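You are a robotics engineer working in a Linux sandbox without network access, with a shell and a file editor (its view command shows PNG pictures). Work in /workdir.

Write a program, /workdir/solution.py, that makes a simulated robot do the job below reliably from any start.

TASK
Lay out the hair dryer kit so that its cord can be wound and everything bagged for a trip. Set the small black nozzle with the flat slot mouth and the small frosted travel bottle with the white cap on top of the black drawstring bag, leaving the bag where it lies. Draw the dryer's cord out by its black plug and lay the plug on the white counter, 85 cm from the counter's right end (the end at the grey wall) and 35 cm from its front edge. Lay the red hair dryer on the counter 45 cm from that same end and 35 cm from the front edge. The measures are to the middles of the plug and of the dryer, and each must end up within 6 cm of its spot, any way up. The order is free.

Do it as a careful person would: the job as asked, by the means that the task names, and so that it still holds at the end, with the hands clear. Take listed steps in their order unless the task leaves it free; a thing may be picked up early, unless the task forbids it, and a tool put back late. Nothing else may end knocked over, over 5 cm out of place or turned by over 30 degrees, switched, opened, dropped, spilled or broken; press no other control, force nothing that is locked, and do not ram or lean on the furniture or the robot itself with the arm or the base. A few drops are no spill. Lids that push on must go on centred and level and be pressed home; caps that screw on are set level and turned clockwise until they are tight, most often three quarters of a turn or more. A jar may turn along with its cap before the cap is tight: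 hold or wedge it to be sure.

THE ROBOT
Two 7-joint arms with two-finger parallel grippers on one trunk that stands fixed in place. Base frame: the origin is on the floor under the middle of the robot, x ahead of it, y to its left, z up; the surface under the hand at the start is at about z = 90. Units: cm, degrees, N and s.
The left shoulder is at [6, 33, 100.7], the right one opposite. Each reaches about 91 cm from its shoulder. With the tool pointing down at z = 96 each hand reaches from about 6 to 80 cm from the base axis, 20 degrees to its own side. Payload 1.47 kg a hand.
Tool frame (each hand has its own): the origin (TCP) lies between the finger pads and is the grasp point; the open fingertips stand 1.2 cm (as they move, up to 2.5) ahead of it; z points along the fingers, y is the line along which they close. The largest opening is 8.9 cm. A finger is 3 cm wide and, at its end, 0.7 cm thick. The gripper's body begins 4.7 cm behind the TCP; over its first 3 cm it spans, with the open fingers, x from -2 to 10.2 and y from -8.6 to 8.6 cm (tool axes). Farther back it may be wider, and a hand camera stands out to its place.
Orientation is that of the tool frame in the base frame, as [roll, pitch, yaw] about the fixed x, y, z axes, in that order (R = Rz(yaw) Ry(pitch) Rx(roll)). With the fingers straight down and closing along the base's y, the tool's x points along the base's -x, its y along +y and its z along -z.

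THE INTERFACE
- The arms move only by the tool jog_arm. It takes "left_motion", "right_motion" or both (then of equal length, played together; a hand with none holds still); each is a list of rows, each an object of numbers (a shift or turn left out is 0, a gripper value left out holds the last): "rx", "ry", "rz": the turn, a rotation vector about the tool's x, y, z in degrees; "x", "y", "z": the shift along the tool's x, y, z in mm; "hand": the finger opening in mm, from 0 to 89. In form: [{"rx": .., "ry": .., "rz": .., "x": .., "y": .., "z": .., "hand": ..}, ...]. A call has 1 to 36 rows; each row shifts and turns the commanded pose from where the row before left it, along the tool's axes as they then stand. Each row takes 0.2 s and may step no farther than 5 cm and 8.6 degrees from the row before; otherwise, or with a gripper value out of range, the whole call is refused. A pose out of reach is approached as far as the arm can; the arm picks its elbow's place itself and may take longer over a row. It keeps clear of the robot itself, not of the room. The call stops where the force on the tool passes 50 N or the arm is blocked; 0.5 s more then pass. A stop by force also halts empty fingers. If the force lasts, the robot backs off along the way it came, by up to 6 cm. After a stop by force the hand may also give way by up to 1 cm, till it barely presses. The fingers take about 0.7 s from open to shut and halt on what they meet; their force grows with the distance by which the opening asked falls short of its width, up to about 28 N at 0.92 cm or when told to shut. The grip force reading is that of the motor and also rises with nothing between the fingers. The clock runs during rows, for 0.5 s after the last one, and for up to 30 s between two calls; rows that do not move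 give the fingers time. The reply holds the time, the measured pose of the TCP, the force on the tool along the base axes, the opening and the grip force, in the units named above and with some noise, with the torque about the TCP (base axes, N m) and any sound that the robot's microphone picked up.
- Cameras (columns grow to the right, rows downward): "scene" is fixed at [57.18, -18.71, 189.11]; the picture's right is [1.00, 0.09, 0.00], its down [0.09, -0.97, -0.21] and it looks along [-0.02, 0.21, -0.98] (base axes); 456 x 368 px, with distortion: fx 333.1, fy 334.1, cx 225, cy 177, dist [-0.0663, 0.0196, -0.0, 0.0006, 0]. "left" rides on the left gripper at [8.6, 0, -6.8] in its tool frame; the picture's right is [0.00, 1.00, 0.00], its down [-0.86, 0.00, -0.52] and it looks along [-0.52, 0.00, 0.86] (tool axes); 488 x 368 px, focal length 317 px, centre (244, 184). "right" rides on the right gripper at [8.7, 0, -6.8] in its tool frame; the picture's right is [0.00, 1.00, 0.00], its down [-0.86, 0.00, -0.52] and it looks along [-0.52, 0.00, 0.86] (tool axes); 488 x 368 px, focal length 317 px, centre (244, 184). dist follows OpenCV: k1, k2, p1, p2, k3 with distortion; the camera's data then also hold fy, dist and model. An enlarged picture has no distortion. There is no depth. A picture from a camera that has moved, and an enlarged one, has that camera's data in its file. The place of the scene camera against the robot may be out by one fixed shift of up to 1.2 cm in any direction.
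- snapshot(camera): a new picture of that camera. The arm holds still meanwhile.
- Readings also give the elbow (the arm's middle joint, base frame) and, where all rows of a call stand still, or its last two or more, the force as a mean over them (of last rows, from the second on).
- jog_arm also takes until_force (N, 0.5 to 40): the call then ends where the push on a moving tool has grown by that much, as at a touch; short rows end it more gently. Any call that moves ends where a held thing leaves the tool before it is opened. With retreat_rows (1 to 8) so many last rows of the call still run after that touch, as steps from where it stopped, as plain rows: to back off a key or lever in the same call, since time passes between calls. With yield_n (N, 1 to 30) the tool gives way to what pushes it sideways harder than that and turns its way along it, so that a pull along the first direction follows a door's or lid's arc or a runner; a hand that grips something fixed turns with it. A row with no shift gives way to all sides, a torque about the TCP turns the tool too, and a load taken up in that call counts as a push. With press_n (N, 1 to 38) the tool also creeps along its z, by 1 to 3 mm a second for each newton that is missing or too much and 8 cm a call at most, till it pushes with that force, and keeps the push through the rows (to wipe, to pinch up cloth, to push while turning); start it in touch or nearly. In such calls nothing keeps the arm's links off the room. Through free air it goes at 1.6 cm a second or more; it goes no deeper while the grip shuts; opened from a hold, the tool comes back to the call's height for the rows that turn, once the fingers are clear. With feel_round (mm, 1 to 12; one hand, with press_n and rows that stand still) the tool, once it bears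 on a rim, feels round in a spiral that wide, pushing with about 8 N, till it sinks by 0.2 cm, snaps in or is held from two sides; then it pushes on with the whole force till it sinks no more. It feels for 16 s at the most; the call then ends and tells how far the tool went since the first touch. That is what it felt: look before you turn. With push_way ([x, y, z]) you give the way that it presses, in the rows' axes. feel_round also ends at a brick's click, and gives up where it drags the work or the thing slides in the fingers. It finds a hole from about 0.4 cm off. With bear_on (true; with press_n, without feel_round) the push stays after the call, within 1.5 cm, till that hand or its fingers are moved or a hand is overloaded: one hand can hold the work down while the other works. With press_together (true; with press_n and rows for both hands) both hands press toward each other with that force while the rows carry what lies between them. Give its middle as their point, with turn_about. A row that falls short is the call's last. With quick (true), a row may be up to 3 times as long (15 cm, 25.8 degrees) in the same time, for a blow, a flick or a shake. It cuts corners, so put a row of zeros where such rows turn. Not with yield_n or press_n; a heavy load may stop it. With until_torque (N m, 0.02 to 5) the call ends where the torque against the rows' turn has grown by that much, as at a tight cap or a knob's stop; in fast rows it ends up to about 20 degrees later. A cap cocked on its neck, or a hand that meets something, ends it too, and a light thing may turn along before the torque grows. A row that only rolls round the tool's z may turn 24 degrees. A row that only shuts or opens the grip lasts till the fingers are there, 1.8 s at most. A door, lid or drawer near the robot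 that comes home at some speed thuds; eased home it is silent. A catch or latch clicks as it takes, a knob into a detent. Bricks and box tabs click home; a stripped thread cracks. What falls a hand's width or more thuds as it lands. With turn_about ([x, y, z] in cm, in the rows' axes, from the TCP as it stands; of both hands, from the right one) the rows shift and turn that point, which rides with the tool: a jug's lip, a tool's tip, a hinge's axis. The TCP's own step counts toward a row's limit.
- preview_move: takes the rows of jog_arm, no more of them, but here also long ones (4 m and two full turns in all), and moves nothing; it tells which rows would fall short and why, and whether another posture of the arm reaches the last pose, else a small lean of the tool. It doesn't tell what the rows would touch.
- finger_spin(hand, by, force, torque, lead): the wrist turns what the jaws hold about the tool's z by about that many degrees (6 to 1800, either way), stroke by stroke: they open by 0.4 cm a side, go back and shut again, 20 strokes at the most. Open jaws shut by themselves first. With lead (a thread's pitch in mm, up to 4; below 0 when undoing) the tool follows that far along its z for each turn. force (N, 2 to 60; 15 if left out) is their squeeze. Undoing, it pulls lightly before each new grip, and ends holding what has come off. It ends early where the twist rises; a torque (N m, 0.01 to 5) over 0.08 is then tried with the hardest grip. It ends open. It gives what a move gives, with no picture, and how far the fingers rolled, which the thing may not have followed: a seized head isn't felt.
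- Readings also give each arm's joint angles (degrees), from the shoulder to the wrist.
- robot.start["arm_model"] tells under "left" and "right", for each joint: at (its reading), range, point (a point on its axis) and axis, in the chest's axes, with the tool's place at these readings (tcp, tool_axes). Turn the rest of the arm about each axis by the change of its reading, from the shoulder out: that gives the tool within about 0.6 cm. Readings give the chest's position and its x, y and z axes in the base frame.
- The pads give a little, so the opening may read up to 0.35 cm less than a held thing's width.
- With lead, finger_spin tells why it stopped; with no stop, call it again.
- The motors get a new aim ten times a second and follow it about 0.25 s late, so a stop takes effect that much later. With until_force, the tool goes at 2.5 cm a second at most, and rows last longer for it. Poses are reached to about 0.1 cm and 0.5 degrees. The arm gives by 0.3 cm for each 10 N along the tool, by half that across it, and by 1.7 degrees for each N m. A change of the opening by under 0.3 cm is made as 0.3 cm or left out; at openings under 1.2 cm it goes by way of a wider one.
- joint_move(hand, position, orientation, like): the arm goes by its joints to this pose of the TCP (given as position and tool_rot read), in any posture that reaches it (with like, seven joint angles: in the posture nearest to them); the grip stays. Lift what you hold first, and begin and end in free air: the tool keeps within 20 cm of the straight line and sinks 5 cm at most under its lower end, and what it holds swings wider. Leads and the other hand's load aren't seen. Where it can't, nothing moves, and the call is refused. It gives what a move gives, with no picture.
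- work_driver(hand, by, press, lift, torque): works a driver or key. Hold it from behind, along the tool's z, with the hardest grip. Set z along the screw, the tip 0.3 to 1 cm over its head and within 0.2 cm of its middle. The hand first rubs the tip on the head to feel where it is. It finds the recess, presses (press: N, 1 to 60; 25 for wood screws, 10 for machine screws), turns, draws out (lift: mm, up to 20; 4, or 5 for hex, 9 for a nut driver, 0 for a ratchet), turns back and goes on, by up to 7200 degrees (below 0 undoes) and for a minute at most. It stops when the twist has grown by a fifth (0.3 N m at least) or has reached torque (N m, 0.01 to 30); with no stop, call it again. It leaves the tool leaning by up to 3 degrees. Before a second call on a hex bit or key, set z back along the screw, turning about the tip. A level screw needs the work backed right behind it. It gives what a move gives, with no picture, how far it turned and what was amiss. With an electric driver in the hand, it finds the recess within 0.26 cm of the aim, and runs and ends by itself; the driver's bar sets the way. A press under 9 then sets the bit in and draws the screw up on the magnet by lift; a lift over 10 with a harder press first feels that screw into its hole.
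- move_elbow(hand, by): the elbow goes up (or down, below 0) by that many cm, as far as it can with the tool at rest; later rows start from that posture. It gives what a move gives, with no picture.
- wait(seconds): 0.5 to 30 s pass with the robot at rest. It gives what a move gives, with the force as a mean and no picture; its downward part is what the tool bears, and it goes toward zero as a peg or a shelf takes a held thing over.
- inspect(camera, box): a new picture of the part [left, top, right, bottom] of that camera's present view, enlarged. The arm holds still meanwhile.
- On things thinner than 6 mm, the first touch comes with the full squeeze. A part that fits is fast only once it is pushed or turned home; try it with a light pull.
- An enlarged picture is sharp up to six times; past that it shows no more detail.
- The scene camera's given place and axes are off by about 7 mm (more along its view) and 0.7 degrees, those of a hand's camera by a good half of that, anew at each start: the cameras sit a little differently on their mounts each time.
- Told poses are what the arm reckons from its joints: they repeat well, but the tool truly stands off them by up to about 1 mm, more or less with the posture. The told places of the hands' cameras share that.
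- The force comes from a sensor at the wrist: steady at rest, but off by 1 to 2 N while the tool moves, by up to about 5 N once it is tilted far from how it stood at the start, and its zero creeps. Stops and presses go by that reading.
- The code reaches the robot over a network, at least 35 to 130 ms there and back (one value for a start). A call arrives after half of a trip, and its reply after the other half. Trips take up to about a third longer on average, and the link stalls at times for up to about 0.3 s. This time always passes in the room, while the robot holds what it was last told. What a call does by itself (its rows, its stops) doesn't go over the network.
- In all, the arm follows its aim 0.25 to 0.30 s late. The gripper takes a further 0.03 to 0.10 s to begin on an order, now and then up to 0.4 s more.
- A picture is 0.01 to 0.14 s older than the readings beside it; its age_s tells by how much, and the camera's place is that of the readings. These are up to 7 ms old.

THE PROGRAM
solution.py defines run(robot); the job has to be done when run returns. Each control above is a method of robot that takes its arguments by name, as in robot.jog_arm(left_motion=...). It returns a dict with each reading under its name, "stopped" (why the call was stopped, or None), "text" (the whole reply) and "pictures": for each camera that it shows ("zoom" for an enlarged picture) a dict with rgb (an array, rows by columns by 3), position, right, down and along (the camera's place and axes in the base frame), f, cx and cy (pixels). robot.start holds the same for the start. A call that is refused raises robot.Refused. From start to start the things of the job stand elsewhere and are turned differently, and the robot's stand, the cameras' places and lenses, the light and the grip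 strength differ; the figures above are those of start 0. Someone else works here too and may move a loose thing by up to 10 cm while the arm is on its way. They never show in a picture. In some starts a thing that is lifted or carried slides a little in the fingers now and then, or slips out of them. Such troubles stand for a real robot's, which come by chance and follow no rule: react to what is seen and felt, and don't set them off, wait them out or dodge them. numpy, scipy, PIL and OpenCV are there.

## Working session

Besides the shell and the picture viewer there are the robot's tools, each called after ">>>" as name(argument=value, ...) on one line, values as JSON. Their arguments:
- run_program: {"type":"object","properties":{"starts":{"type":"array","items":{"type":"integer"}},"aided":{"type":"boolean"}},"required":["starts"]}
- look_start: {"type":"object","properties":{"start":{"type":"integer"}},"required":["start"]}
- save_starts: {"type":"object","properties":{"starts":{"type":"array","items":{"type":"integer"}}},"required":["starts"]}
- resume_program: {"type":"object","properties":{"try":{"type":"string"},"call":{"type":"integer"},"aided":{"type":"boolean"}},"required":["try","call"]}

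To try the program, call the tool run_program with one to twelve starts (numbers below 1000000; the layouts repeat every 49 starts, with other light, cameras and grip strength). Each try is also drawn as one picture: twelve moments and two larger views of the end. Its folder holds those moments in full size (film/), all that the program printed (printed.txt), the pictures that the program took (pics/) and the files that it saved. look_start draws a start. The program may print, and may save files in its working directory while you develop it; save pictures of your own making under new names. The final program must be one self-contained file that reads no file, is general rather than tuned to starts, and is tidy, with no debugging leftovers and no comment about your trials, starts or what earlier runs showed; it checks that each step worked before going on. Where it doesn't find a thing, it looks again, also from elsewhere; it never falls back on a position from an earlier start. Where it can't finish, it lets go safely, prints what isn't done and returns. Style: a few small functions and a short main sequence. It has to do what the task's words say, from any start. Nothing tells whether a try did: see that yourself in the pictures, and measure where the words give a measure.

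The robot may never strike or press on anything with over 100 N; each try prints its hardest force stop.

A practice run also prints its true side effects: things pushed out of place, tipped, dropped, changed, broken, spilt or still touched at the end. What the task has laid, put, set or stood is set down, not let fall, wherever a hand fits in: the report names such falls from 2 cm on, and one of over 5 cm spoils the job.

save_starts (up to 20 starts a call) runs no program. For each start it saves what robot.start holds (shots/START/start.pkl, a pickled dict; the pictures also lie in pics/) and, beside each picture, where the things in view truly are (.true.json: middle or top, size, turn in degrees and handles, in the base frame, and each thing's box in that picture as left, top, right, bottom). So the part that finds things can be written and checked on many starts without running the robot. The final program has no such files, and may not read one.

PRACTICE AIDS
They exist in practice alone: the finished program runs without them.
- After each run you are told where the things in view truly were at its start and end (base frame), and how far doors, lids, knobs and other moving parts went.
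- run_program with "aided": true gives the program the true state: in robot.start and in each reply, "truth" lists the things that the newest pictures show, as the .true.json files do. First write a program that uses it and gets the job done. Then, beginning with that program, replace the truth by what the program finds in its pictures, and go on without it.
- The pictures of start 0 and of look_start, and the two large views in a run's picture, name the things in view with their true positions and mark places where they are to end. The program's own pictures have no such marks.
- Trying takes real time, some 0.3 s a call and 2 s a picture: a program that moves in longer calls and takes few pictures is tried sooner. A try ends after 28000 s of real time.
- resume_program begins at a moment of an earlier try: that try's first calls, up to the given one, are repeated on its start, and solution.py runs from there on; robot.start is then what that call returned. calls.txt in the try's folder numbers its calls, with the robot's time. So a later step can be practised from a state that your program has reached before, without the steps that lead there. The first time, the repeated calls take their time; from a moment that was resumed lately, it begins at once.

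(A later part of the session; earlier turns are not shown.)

>>> run_program(starts=[90,4900,4901,4906,4915,4922,4928,4933,4939,4944,4946,4948], aided=false)

```text
start 90: the simulator could not run this start; take another

start 4900: the program ran to its end; ended at 305 s after 193 calls; force stops 0; side effects: none; picture: runs/030_start4900/film.png
truly, at the start (base frame, cm): concentrator nozzle middle [52.6, -3.5, 92.8], turned 98.0 degrees; drawstring bag middle [75.2, 0.2, 91.2], its own corners [[63.8, 16.1, 90.1], [72.9, -11.4, 91.5], [75.8, -11.9, 92.0], [82.2, 15.0, 94.6]], 58% lying open; travel bottle middle [43.9, 29.7, 95.1], turned -49.0 degrees; hair dryer plug middle [27.6, 6.0, 90.9], turned 92.0 degrees; white counter top [49.0, 11.0, 90.0], turned -90.0 degrees; hair dryer middle [50.0, -23.6, 92.1], turned 130.0 degrees; lid middle [43.9, 29.7, 99.8], turned -48.0 degrees; hair dryer cord middle [34.1, -11.6, 90.5]; hair dryer switch middle [52.0, -20.1, 94.2], slid to 0.0 (shut 0.0, open 2.2); fan wheel middle [56.4, -24.5, 93.9], turned to 0.0 degrees (shut 0.0, open 360.0)
truly, at the end (base frame, cm): concentrator nozzle middle [70.8, 5.5, 93.0], turned 98.0 degrees; drawstring bag middle [75.2, 0.2, 91.2], its own corners [[63.8, 16.1, 90.2], [72.9, -11.4, 91.5], [75.8, -11.9, 92.0], [82.3, 15.0, 94.5]], 58% lying open; travel bottle middle [77.6, 4.4, 95.3], turned -49.0 degrees; hair dryer plug middle [50.8, 30.9, 90.9], turned 60.0 degrees; white counter top [49.0, 11.0, 90.0], turned -90.0 degrees; hair dryer middle [50.6, -10.0, 92.2], turned 117.0 degrees
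truly, parts that move: hair dryer switch slides from 0 (shut) to 22 (open) mm: 0 at the start, 0 to 0 on the way, 0 at the end; fan wheel turns from 0 (shut) to 360 (open) degrees: 0 at the start, -0.4 to 0.8 on the way, 0.8 at the end
The kit is laid out.

start 4901: the program ran to its end; ended at 277 s after 183 calls; force stops 0; side effects: none; picture: runs/030_start4901/film.png
truly, at the start (base frame, cm): concentrator nozzle middle [40.8, 13.4, 92.8], turned -81.0 degrees; drawstring bag middle [75.2, 0.2, 91.2], its own corners [[63.8, 16.1, 90.1], [72.9, -11.5, 91.5], [75.8, -12.0, 92.0], [82.2, 15.0, 94.6]], 58% lying open; travel bottle middle [28.1, 13.9, 95.1], turned 140.0 degrees; hair dryer plug middle [27.6, 6.0, 90.9], turned 92.0 degrees; white counter top [49.0, 11.0, 90.0], turned -90.0 degrees; hair dryer middle [50.0, -23.6, 92.1], turned 130.0 degrees; lid middle [28.1, 13.9, 99.8], turned 140.0 degrees; hair dryer cord middle [34.1, -11.6, 90.5]; hair dryer switch middle [52.0, -20.1, 94.2], slid to 0.0 (shut 0.0, open 2.2); fan wheel middle [56.4, -24.5, 93.9], turned to 0.0 degrees (shut 0.0, open 360.0)
truly, at the end (base frame, cm): concentrator nozzle middle [70.7, 6.4, 93.1], turned -101.0 degrees; drawstring bag middle [75.1, 0.2, 91.2], its own corners [[63.7, 16.2, 90.1], [72.9, -11.5, 91.5], [75.8, -12.0, 92.0], [82.2, 15.0, 94.6]], 58% lying open; travel bottle middle [76.9, 4.2, 95.3], turned 133.0 degrees; hair dryer plug middle [50.2, 30.9, 90.9], turned 59.0 degrees; white counter top [49.0, 11.0, 90.0], turned -90.0 degrees; hair dryer middle [50.1, -9.7, 92.2], turned 119.0 degrees
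truly, parts that move: hair dryer switch slides from 0 (shut) to 22 (open) mm: 0 at the start, 0 to 0 on the way, 0 at the end; fan wheel turns from 0 (shut) to 360 (open) degrees: 0 at the start, -0.2 to 0 on the way, -0.2 at the end
The kit is laid out.

start 4906: the program ran to its end; ended at 282 s after 183 calls; force stops 0; side effects: none; picture: runs/030_start4906/film.png
truly, at the start (base frame, cm): concentrator nozzle middle [38.9, 15.6, 92.8], turned -73.0 degrees; drawstring bag middle [75.2, 0.2, 91.2], its own corners [[63.8, 16.1, 90.1], [72.9, -11.5, 91.5], [75.8, -12.0, 92.0], [82.2, 15.0, 94.6]], 58% lying open; travel bottle middle [55.7, -5.4, 95.1], turned -64.0 degrees; hair dryer plug middle [27.6, 6.0, 90.9], turned 92.0 degrees; white counter top [49.0, 11.0, 90.0], turned -90.0 degrees; hair dryer middle [50.0, -23.6, 92.1], turned 130.0 degrees; lid middle [55.7, -5.4, 99.8], turned -64.0 degrees; hair dryer cord middle [34.1, -11.6, 90.5]; hair dryer switch middle [52.0, -20.1, 94.2], slid to 0.0 (shut 0.0, open 2.2)
truly, at the end (base frame, cm): concentrator nozzle middle [70.6, 5.7, 93.0], turned -73.0 degrees; drawstring bag middle [75.2, 0.2, 91.2], its own corners [[63.8, 16.0, 90.2], [72.9, -11.5, 91.5], [75.8, -12.0, 92.0], [82.2, 15.0, 94.5]], 58% lying open; travel bottle middle [77.4, 4.6, 95.3], turned -65.0 degrees; hair dryer plug middle [49.8, 30.8, 90.9], turned 60.0 degrees; white counter top [49.0, 11.0, 90.0], turned -90.0 degrees; hair dryer middle [49.8, -10.0, 92.2], turned 119.0 degrees
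truly, parts that move: hair dryer switch slides from 0 (shut) to 22 (open) mm: 0 at the start, 0 to 0 on the way, 0 at the end; fan wheel turns from 0 (shut) to 360 (open) degrees: 0 at the start, 0 to 0 on the way, -0 at the end
The kit is laid out.

start 4915: the program ran to its end; ended at 274 s after 181 calls; force stops 0; side effects: none; picture: runs/030_start4915/film.png
truly, at the start (base frame, cm): concentrator nozzle middle [40.2, 11.3, 92.8], turned 92.0 degrees; drawstring bag middle [75.2, -4.8, 91.2], its own corners [[63.8, 11.1, 90.1], [72.9, -16.5, 91.5], [75.8, -17.0, 92.0], [82.2, 10.0, 94.6]], 58% lying open; travel bottle middle [50.7, 13.5, 95.1], turned 110.0 degrees; hair dryer plug middle [27.6, 1.0, 90.9], turned 92.0 degrees; white counter top [49.0, 6.0, 90.0], turned -90.0 degrees; hair dryer middle [50.0, -28.6, 92.1], turned 130.0 degrees; lid middle [50.7, 13.5, 99.8], turned 110.0 degrees; hair dryer cord middle [34.1, -16.6, 90.5]; hair dryer switch middle [52.0, -25.1, 94.2], slid to 0.0 (shut 0.0, open 2.2)
truly, at the end (base frame, cm): concentrator nozzle middle [70.7, 0.7, 93.0], turned 74.0 degrees; drawstring bag middle [75.2, -4.8, 91.2], its own corners [[63.8, 11.1, 90.2], [72.9, -16.5, 91.5], [75.8, -17.0, 92.0], [82.2, 10.0, 94.5]], 58% lying open; travel bottle middle [77.2, -0.8, 95.3], turned 111.0 degrees; hair dryer plug middle [49.9, 26.1, 90.9], turned 64.0 degrees; white counter top [49.0, 6.0, 90.0], turned -90.0 degrees; hair dryer middle [49.8, -14.5, 92.1], turned 117.0 degrees
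truly, parts that move: hair dryer switch slides from 0 (shut) to 22 (open) mm: 0 at the start, 0 to 0 on the way, 0 at the end; fan wheel turns from 0 (shut) to 360 (open) degrees: 0 at the start, 0 to 0.6 on the way, 0.6 at the end
The kit is laid out.

start 4922: the program ran to its end; ended at 299 s after 194 calls; force stops 0; side effects: none; picture: runs/030_start4922/film.png
truly, at the start (base frame, cm): concentrator nozzle middle [58.1, 4.8, 92.8], turned 140.0 degrees; drawstring bag middle [75.2, -4.8, 91.2], its own corners [[63.8, 11.1, 90.1], [72.9, -16.4, 91.5], [75.8, -16.9, 92.0], [82.2, 10.0, 94.6]], 58% lying open; travel bottle middle [55.3, 28.6, 95.1], turned 73.0 degrees; hair dryer plug middle [27.6, 1.0, 90.9], turned 92.0 degrees; white counter top [49.0, 6.0, 90.0], turned -90.0 degrees; hair dryer middle [50.0, -28.6, 92.1], turned 130.0 degrees; lid middle [55.3, 28.6, 99.8], turned 73.0 degrees; hair dryer cord middle [34.1, -16.6, 90.5]; hair dryer switch middle [52.0, -25.1, 94.2], slid to 0.0 (shut 0.0, open 2.2)
truly, at the end (base frame, cm): concentrator nozzle middle [70.7, -0.9, 93.0], turned 110.0 degrees; drawstring bag middle [75.2, -4.8, 91.2], its own corners [[63.8, 11.1, 90.2], [72.9, -16.4, 91.5], [75.8, -16.9, 92.0], [82.2, 10.0, 94.5]], 58% lying open; travel bottle middle [77.3, -0.8, 95.3], turned 73.0 degrees; hair dryer plug middle [50.0, 25.8, 90.9], turned 60.0 degrees; white counter top [49.0, 6.0, 90.0], turned -90.0 degrees; hair dryer middle [50.1, -14.9, 92.1], turned 118.0 degrees
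truly, parts that move: hair dryer switch slides from 0 (shut) to 22 (open) mm: 0 at the start, 0 to 0 on the way, 0 at the end; fan wheel turns from 0 (shut) to 360 (open) degrees: 0 at the start, 0 to 0.5 on the way, 0.5 at the end
The kit is laid out.

start 4928: the program ran to its end; ended at 277 s after 184 calls; force stops 0; side effects: none; picture: runs/030_start4928/film.png
truly, at the start (base frame, cm): concentrator nozzle middle [56.9, 14.3, 92.8], turned -160.0 degrees; drawstring bag middle [75.2, -4.8, 91.2], its own corners [[63.8, 11.1, 90.1], [72.9, -16.5, 91.5], [75.8, -17.0, 92.0], [82.2, 10.0, 94.6]], 58% lying open; travel bottle middle [34.1, 7.0, 95.1], turned 101.0 degrees; hair dryer plug middle [27.6, 1.0, 90.9], turned 92.0 degrees; white counter top [49.0, 6.0, 90.0], turned -90.0 degrees; hair dryer middle [50.0, -28.6, 92.1], turned 130.0 degrees; lid middle [34.1, 7.0, 99.8], turned 101.0 degrees; hair dryer cord middle [34.1, -16.6, 90.5]; hair dryer switch middle [52.0, -25.1, 94.2], slid to 0.0 (shut 0.0, open 2.2)
truly, at the end (base frame, cm): concentrator nozzle middle [70.7, 0.3, 93.0], turned -117.0 degrees; drawstring bag middle [75.2, -4.8, 91.2], its own corners [[63.8, 11.1, 90.2], [72.9, -16.5, 91.5], [75.8, -17.0, 92.0], [82.2, 10.0, 94.5]], 58% lying open; travel bottle middle [77.4, -0.8, 95.3], turned 102.0 degrees; hair dryer plug middle [50.8, 26.1, 90.9], turned 61.0 degrees; white counter top [49.0, 6.0, 90.0], turned -90.0 degrees; hair dryer middle [50.7, -14.5, 92.2], turned 117.0 degrees
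truly, parts that move: hair dryer switch slides from 0 (shut) to 22 (open) mm: 0 at the start, 0 to 0 on the way, 0 at the end; fan wheel turns from 0 (shut) to 360 (open) degrees: 0 at the start, 0 to 0.6 on the way, 0.6 at the end
The kit is laid out.

start 4933: the program ran to its end; ended at 310 s after 193 calls; force stops 0; side effects: none; picture: runs/030_start4933/film.png
truly, at the start (base frame, cm): concentrator nozzle middle [64.2, 18.3, 92.8], turned -175.0 degrees; drawstring bag middle [80.2, 0.2, 91.2], its own corners [[68.8, 16.1, 90.1], [77.9, -11.5, 91.5], [80.8, -12.0, 92.0], [87.2, 15.0, 94.6]], 58% lying open; travel bottle middle [43.8, 32.3, 95.1], turned -95.0 degrees; hair dryer plug middle [32.6, 6.0, 90.9], turned 92.0 degrees; white counter top [54.0, 11.0, 90.0], turned -90.0 degrees; hair dryer middle [55.0, -23.6, 92.1], turned 130.0 degrees; lid middle [43.8, 32.3, 99.8], turned -95.0 degrees; hair dryer cord middle [39.1, -11.6, 90.5]; hair dryer switch middle [57.0, -20.1, 94.2], slid to 0.0 (shut 0.0, open 2.2)
truly, at the end (base frame, cm): concentrator nozzle middle [75.9, 5.4, 93.0], turned -128.0 degrees; drawstring bag middle [80.2, 0.2, 91.2], its own corners [[68.8, 16.1, 90.2], [77.9, -11.5, 91.5], [80.8, -12.0, 92.0], [87.3, 15.0, 94.5]], 58% lying open; travel bottle middle [82.5, 3.9, 95.3], turned -85.0 degrees; hair dryer plug middle [55.6, 30.7, 90.9], turned 59.0 degrees; white counter top [54.0, 11.0, 90.0], turned -90.0 degrees; hair dryer middle [55.4, -9.9, 92.2], turned 117.0 degrees
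truly, parts that move: hair dryer switch slides from 0 (shut) to 22 (open) mm: 0 at the start, 0 to 0 on the way, 0 at the end; fan wheel turns from 0 (shut) to 360 (open) degrees: 0 at the start, 0 to 0.4 on the way, 0.4 at the end
The kit is laid out.

start 4939: the program ran to its end; ended at 308 s after 191 calls; force stops 0; side effects: none; picture: runs/030_start4939/film.png
truly, at the start (base frame, cm): concentrator nozzle middle [53.7, -11.0, 92.8], turned 80.0 degrees; drawstring bag middle [75.2, -4.8, 91.2], its own corners [[63.8, 11.1, 90.1], [72.9, -16.5, 91.5], [75.8, -17.0, 92.0], [82.2, 10.0, 94.6]], 58% lying open; travel bottle middle [40.2, 4.5, 95.1], turned -168.0 degrees; hair dryer plug middle [27.6, 1.0, 90.9], turned 92.0 degrees; white counter top [49.0, 6.0, 90.0], turned -90.0 degrees; hair dryer middle [50.0, -28.6, 92.1], turned 130.0 degrees; lid middle [40.2, 4.5, 99.8], turned -168.0 degrees; hair dryer cord middle [34.1, -16.6, 90.5]; hair dryer switch middle [52.0, -25.1, 94.2], slid to 0.0 (shut 0.0, open 2.2)
truly, at the end (base frame, cm): concentrator nozzle middle [71.0, -0.4, 93.0], turned 70.0 degrees; drawstring bag middle [75.2, -4.8, 91.2], its own corners [[63.8, 11.0, 90.2], [72.9, -16.5, 91.5], [75.8, -17.0, 92.0], [82.3, 10.0, 94.6]], 58% lying open; travel bottle middle [77.7, -0.6, 95.3], turned -169.0 degrees; hair dryer plug middle [50.0, 26.1, 90.9], turned 58.0 degrees; white counter top [49.0, 6.0, 90.0], turned -90.0 degrees; hair dryer middle [50.1, -14.6, 92.2], turned 120.0 degrees
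truly, parts that move: hair dryer switch slides from 0 (shut) to 22 (open) mm: 0 at the start, 0 to 0 on the way, 0 at the end; fan wheel turns from 0 (shut) to 360 (open) degrees: 0 at the start, 0 to 0.1 on the way, 0.1 at the end
The kit is laid out.

start 4944: the program ran to its end; ended at 300 s after 199 calls; force stops 0; side effects: none; picture: runs/030_start4944/film.png
truly, at the start (base frame, cm): concentrator nozzle middle [55.6, 2.7, 92.8], turned -135.0 degrees; drawstring bag middle [75.2, 0.2, 91.2], its own corners [[63.8, 16.1, 90.1], [72.9, -11.4, 91.5], [75.8, -11.9, 92.0], [82.2, 15.0, 94.6]], 58% lying open; travel bottle middle [42.4, 10.7, 95.1], turned -54.0 degrees; hair dryer plug middle [27.6, 6.0, 90.9], turned 92.0 degrees; white counter top [49.0, 11.0, 90.0], turned -90.0 degrees; hair dryer middle [50.0, -23.6, 92.1], turned 130.0 degrees; lid middle [42.4, 10.7, 99.8], turned -54.0 degrees; hair dryer cord middle [34.1, -11.6, 90.5]; hair dryer switch middle [52.0, -20.1, 94.2], slid to 0.0 (shut 0.0, open 2.2)
truly, at the end (base frame, cm): concentrator nozzle middle [70.7, 6.5, 93.0], turned -124.0 degrees; drawstring bag middle [75.2, 0.2, 91.2], its own corners [[63.8, 16.1, 90.2], [72.9, -11.4, 91.5], [75.8, -11.9, 92.0], [82.2, 15.0, 94.6]], 58% lying open; travel bottle middle [77.3, 4.6, 95.3], turned -54.0 degrees; hair dryer plug middle [51.0, 30.3, 90.9], turned 60.0 degrees; white counter top [49.0, 11.0, 90.0], turned -90.0 degrees; hair dryer middle [50.5, -10.3, 92.2], turned 117.0 degrees
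truly, parts that move: hair dryer switch slides from 0 (shut) to 22 (open) mm: 0 at the start, 0 to 0 on the way, 0 at the end; fan wheel turns from 0 (shut) to 360 (open) degrees: 0 at the start, 0 to 2.2 on the way, 2.2 at the end
The kit is laid out.

start 4946: the program ran to its end; ended at 297 s after 189 calls; force stops 0; side effects: none; picture: runs/030_start4946/film.png
truly, at the start (base frame, cm): concentrator nozzle middle [38.2, 15.0, 92.8], turned 69.0 degrees; drawstring bag middle [75.2, 0.2, 91.2], its own corners [[63.8, 16.1, 90.1], [72.9, -11.4, 91.5], [75.8, -11.9, 92.0], [82.2, 15.0, 94.6]], 58% lying open; travel bottle middle [60.4, 1.1, 95.1], turned 128.0 degrees; hair dryer plug middle [27.6, 6.0, 90.9], turned 92.0 degrees; white counter top [49.0, 11.0, 90.0], turned -90.0 degrees; hair dryer middle [50.0, -23.6, 92.1], turned 130.0 degrees; lid middle [60.4, 1.1, 99.8], turned 128.0 degrees; hair dryer cord middle [34.1, -11.6, 90.5]; hair dryer switch middle [52.0, -20.1, 94.2], slid to 0.0 (shut 0.0, open 2.2); fan wheel middle [56.4, -24.5, 93.9], turned to 0.0 degrees (shut 0.0, open 360.0)
truly, at the end (base frame, cm): concentrator nozzle middle [71.0, 4.6, 93.0], turned 70.0 degrees; drawstring bag middle [75.2, 0.2, 91.2], its own corners [[63.8, 16.1, 90.2], [72.9, -11.4, 91.5], [75.8, -11.9, 92.0], [82.3, 15.1, 94.5]], 58% lying open; travel bottle middle [77.5, 4.4, 95.3], turned 129.0 degrees; hair dryer plug middle [49.5, 30.9, 90.9], turned 60.0 degrees; white counter top [49.0, 11.0, 90.0], turned -90.0 degrees; hair dryer middle [49.7, -9.9, 92.2], turned 118.0 degrees
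truly, parts that move: hair dryer switch slides from 0 (shut) to 22 (open) mm: 0 at the start, 0 to 0 on the way, 0 at the end; fan wheel turns from 0 (shut) to 360 (open) degrees: 0 at the start, -0.2 to 0 on the way, -0.2 at the end
The kit is laid out.

start 4948: the program ran to its end; ended at 288 s after 182 calls; force stops 0; side effects: none; picture: runs/030_start4948/film.png
truly, at the start (base frame, cm): concentrator nozzle middle [56.6, 9.6, 92.8], turned -38.0 degrees; drawstring bag middle [75.2, 0.2, 91.2], its own corners [[63.8, 16.1, 90.1], [72.9, -11.5, 91.5], [75.8, -12.0, 92.0], [82.2, 15.0, 94.6]], 58% lying open; travel bottle middle [35.7, 16.8, 95.1], turned 21.0 degrees; hair dryer plug middle [27.6, 6.0, 90.9], turned 92.0 degrees; white counter top [49.0, 11.0, 90.0], turned -90.0 degrees; hair dryer middle [50.0, -23.6, 92.1], turned 130.0 degrees; lid middle [35.7, 16.8, 99.8], turned 21.0 degrees; hair dryer cord middle [34.1, -11.6, 90.5]; hair dryer switch middle [52.0, -20.1, 94.2], slid to 0.0 (shut 0.0, open 2.2)
truly, at the end (base frame, cm): concentrator nozzle middle [70.8, 4.3, 93.0], turned -72.0 degrees; drawstring bag middle [75.2, 0.2, 91.2], its own corners [[63.8, 16.0, 90.2], [72.9, -11.5, 91.5], [75.8, -12.0, 92.0], [82.4, 15.0, 94.5]], 58% lying open; travel bottle middle [77.6, 4.4, 95.3], turned 47.0 degrees; hair dryer plug middle [50.4, 31.1, 90.9], turned 59.0 degrees; white counter top [49.0, 11.0, 90.0], turned -90.0 degrees; hair dryer middle [50.3, -9.6, 92.2], turned 117.0 degrees
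truly, parts that move: hair dryer switch slides from 0 (shut) to 22 (open) mm: 0 at the start, 0 to 0 on the way, 0 at the end; fan wheel turns from 0 (shut) to 360 (open) degrees: 0 at the start, -0.1 to 0 on the way, -0.1 at the end
The kit is laid out.
```

View /workdir/runs/029_start777/film.png

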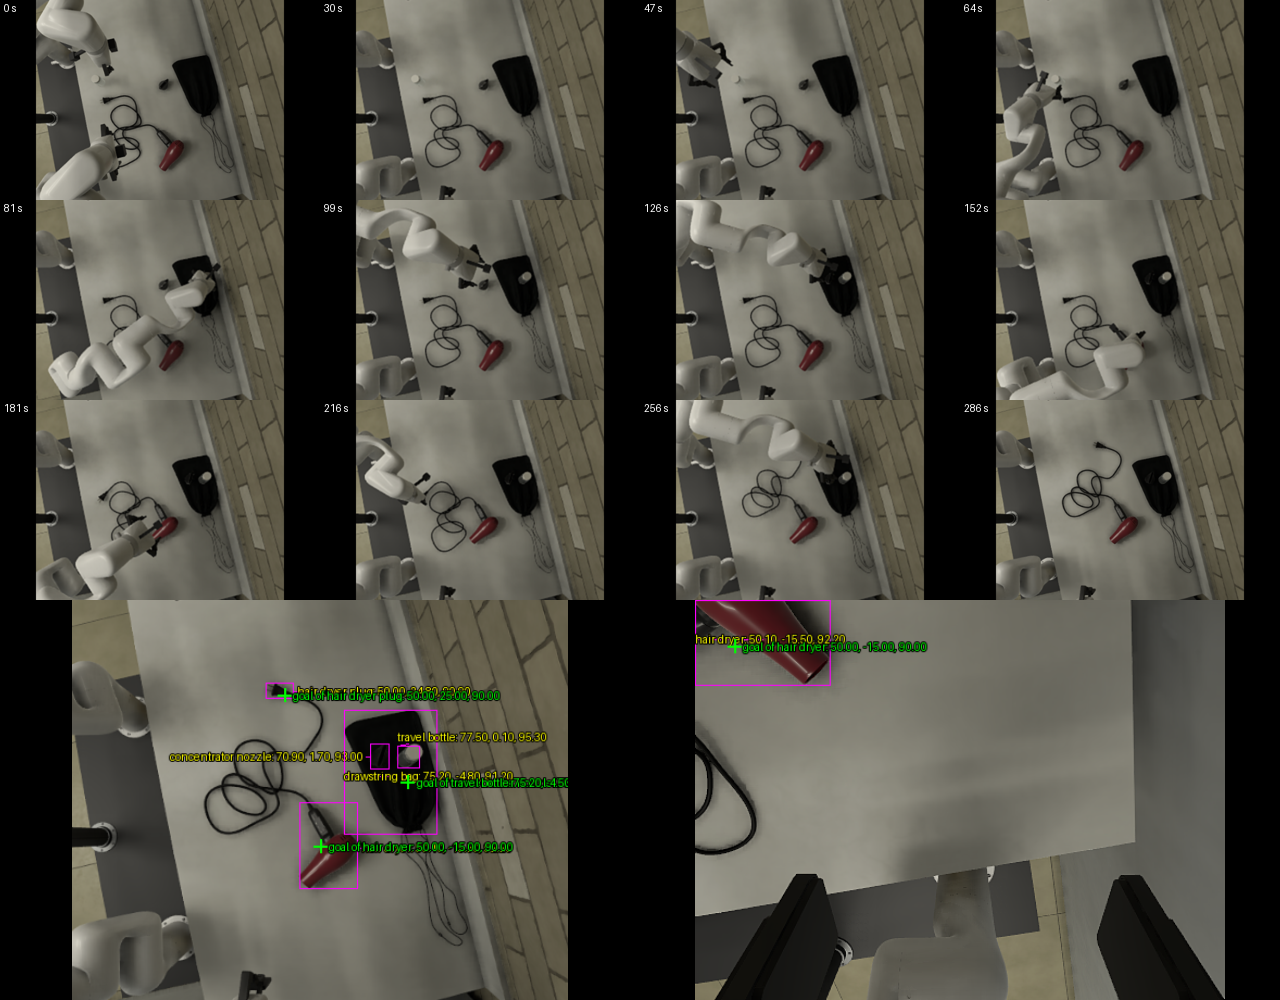

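```bash
cd /workdir && ls runs/030_start4944 && head -30 runs/030_start4944/calls.txt | cut -c1-220; md5sum solution.py
python3 - <<'EOF'
import numpy as np
# counter top, plug, dryer at the end, from the run reports
R={200:((54,11),(55.4,30.9),(55.2,-10.1)),313:((49,11),(50.2,30.6),(50.1,-10.3)),427:((54,6),(55.1,25.9),(55.2,-14.8)),555:((49,16),(49.7,36.0),(50.0,-4.8)),
618:((49,11),(50.4,31.2),(50.3,-9.5)),777:((49,6),(50.0,24.8),(50.1,-15.5)),842:((49,6),(50.5,25.7),(50.3,-15.2)),999:((49,11),(50.0,30.8),(50.1,-9.8)),
1234:((49,6),(50.1,25.8),(50.1,-15.0)),4321:((49,6),(50.2,25.7),(50.1,-14.8)),70001:((54,6),(54.7,25.6),(55.0,-14.7)),4900:((49,11),(50.8,30.9),(50.6,-10.0)),
4901:((49,11),(50.2,30.9),(50.1,-9.7)),4906:((49,11),(49.8,30.8),(49.8,-10.0)),4915:((49,6),(49.9,26.1),(49.8,-14.5)),4922:((49,6),(50.0,25.8),(50.1,-14.9)),
4928:((49,6),(50.8,26.1),(50.7,-14.5)),4933:((54,11),(55.6,30.7),(55.4,-9.9)),4939:((49,6),(50.0,26.1),(50.1,-14.6)),4944:((49,11),(51.0,30.3),(50.5,-10.3)),
4946:((49,11),(49.5,30.9),(49.7,-9.9)),4948:((49,11),(50.4,31.1),(50.3,-9.6))}
e=np.array([[np.linalg.norm(np.subtract(p,c)-(1,19)),np.linalg.norm(np.subtract(d,c)-(1,-21))] for c,p,d in R.values()])
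print(len(R),'worst plug, dryer:',e.max(0).round(2))
EOF
```

```text
calls.txt
film
film.png
pics
printed.txt
solution.py
1 3.6 s joint_move
2 7.1 s joint_move
3 7.2 s snapshot
4 8.4 s joint_move
5 8.5 s snapshot
6 10.0 s joint_move
7 10.1 s snapshot
8 12.2 s joint_move
9 12.3 s snapshot
10 24.1 s joint_move
11 25.9 s jog_arm
12 25.9 s snapshot
13 29.9 s jog_arm
14 31.6 s joint_move
15 33.3 s joint_move
16 33.4 s snapshot
17 37.7 s joint_move
18 38.7 s jog_arm
19 38.8 s snapshot
20 40.7 s jog_arm
21 42.3 s joint_move
22 42.3 s snapshot
23 43.7 s joint_move
24 43.8 s snapshot
25 46.0 s joint_move
26 46.0 s snapshot
27 50.1 s joint_move
28 51.1 s jog_arm
29 51.1 s snapshot
30 53.5 s jog_arm
0b57e658b6b0fb2ad32ea516e192fe5b  solution.py
22 worst plug, dryer: [1.36 0.86]
```

```bash
cd /workdir && for d in runs/029_start* runs/030_start*; do [ -f $d/calls.txt ] || continue; printf "%s set-downs=%s notes=%s same=%s\n" $(basename $d) $(grep -c ' wait' $d/calls.txt) "$(grep -vcE '^[0-9]+ [0-9.]+ s [a-z_]+$' $d/calls.txt)" $(cmp -s $d/solution.py solution.py && echo yes || echo no); done; cat runs/029_start*/calls.txt runs/030_start*/calls.txt | grep -vE '^[0-9]+ [0-9.]+ s [a-z_]+$' | sed -E 's/^[0-9]+ [0-9.]+ s //' | cut -c1-110 | sort | uniq -c | sort -rn | head
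```

```text
029_start1234 set-downs=4 notes=0 same=yes
029_start200 set-downs=4 notes=0 same=yes
029_start313 set-downs=4 notes=0 same=yes
029_start427 set-downs=4 notes=0 same=yes
029_start4321 set-downs=4 notes=0 same=yes
029_start555 set-downs=4 notes=0 same=yes
029_start618 set-downs=4 notes=0 same=yes
029_start70001 set-downs=4 notes=0 same=yes
029_start777 set-downs=4 notes=0 same=yes
029_start842 set-downs=4 notes=0 same=yes
029_start999 set-downs=4 notes=0 same=yes
030_start4900 set-downs=4 notes=0 same=yes
030_start4901 set-downs=4 notes=0 same=yes
030_start4906 set-downs=4 notes=0 same=yes
030_start4915 set-downs=4 notes=0 same=yes
030_start4922 set-downs=4 notes=0 same=yes
030_start4928 set-downs=4 notes=0 same=yes
030_start4933 set-downs=4 notes=0 same=yes
030_start4939 set-downs=4 notes=0 same=yes
030_start4944 set-downs=4 notes=0 same=yes
030_start4946 set-downs=4 notes=0 same=yes
030_start4948 set-downs=4 notes=0 same=yes
```

```bash
cd /workdir && python3 - <<'EOF'
import glob,re
for f in sorted(glob.glob('runs/029_start*/calls.txt')+glob.glob('runs/030_start*/calls.txt')):
    s=''.join({'jog_arm':'j','snapshot':'s','joint_move':'m','wait':'w'}[l.split()[-1]] for l in open(f) if l.strip())
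    grabs=re.findall(r'sj{4,}w?',s)
    print(f.split('/')[1], 'grasp attempts', len(grabs), 'still held at set-down', sum(g.endswith('w') for g in grabs))
EOF
```

```text
029_start1234 grasp attempts 4 still held at set-down 4
029_start200 grasp attempts 4 still held at set-down 4
029_start313 grasp attempts 4 still held at set-down 4
029_start427 grasp attempts 4 still held at set-down 4
029_start4321 grasp attempts 4 still held at set-down 4
029_start555 grasp attempts 4 still held at set-down 4
029_start618 grasp attempts 4 still held at set-down 4
029_start70001 grasp attempts 4 still held at set-down 4
029_start777 grasp attempts 4 still held at set-down 4
029_start842 grasp attempts 4 still held at set-down 4
029_start999 grasp attempts 4 still held at set-down 4
030_start4900 grasp attempts 4 still held at set-down 4
030_start4901 grasp attempts 4 still held at set-down 4
030_start4906 grasp attempts 4 still held at set-down 4
030_start4915 grasp attempts 4 still held at set-down 4
030_start4922 grasp attempts 4 still held at set-down 4
030_start4928 grasp attempts 4 still held at set-down 4
030_start4933 grasp attempts 4 still held at set-down 4
030_start4939 grasp attempts 4 still held at set-down 4
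030_start4944 grasp attempts 4 still held at set-down 4
030_start4946 grasp attempts 4 still held at set-down 4
030_start4948 grasp attempts 4 still held at set-down 4
```

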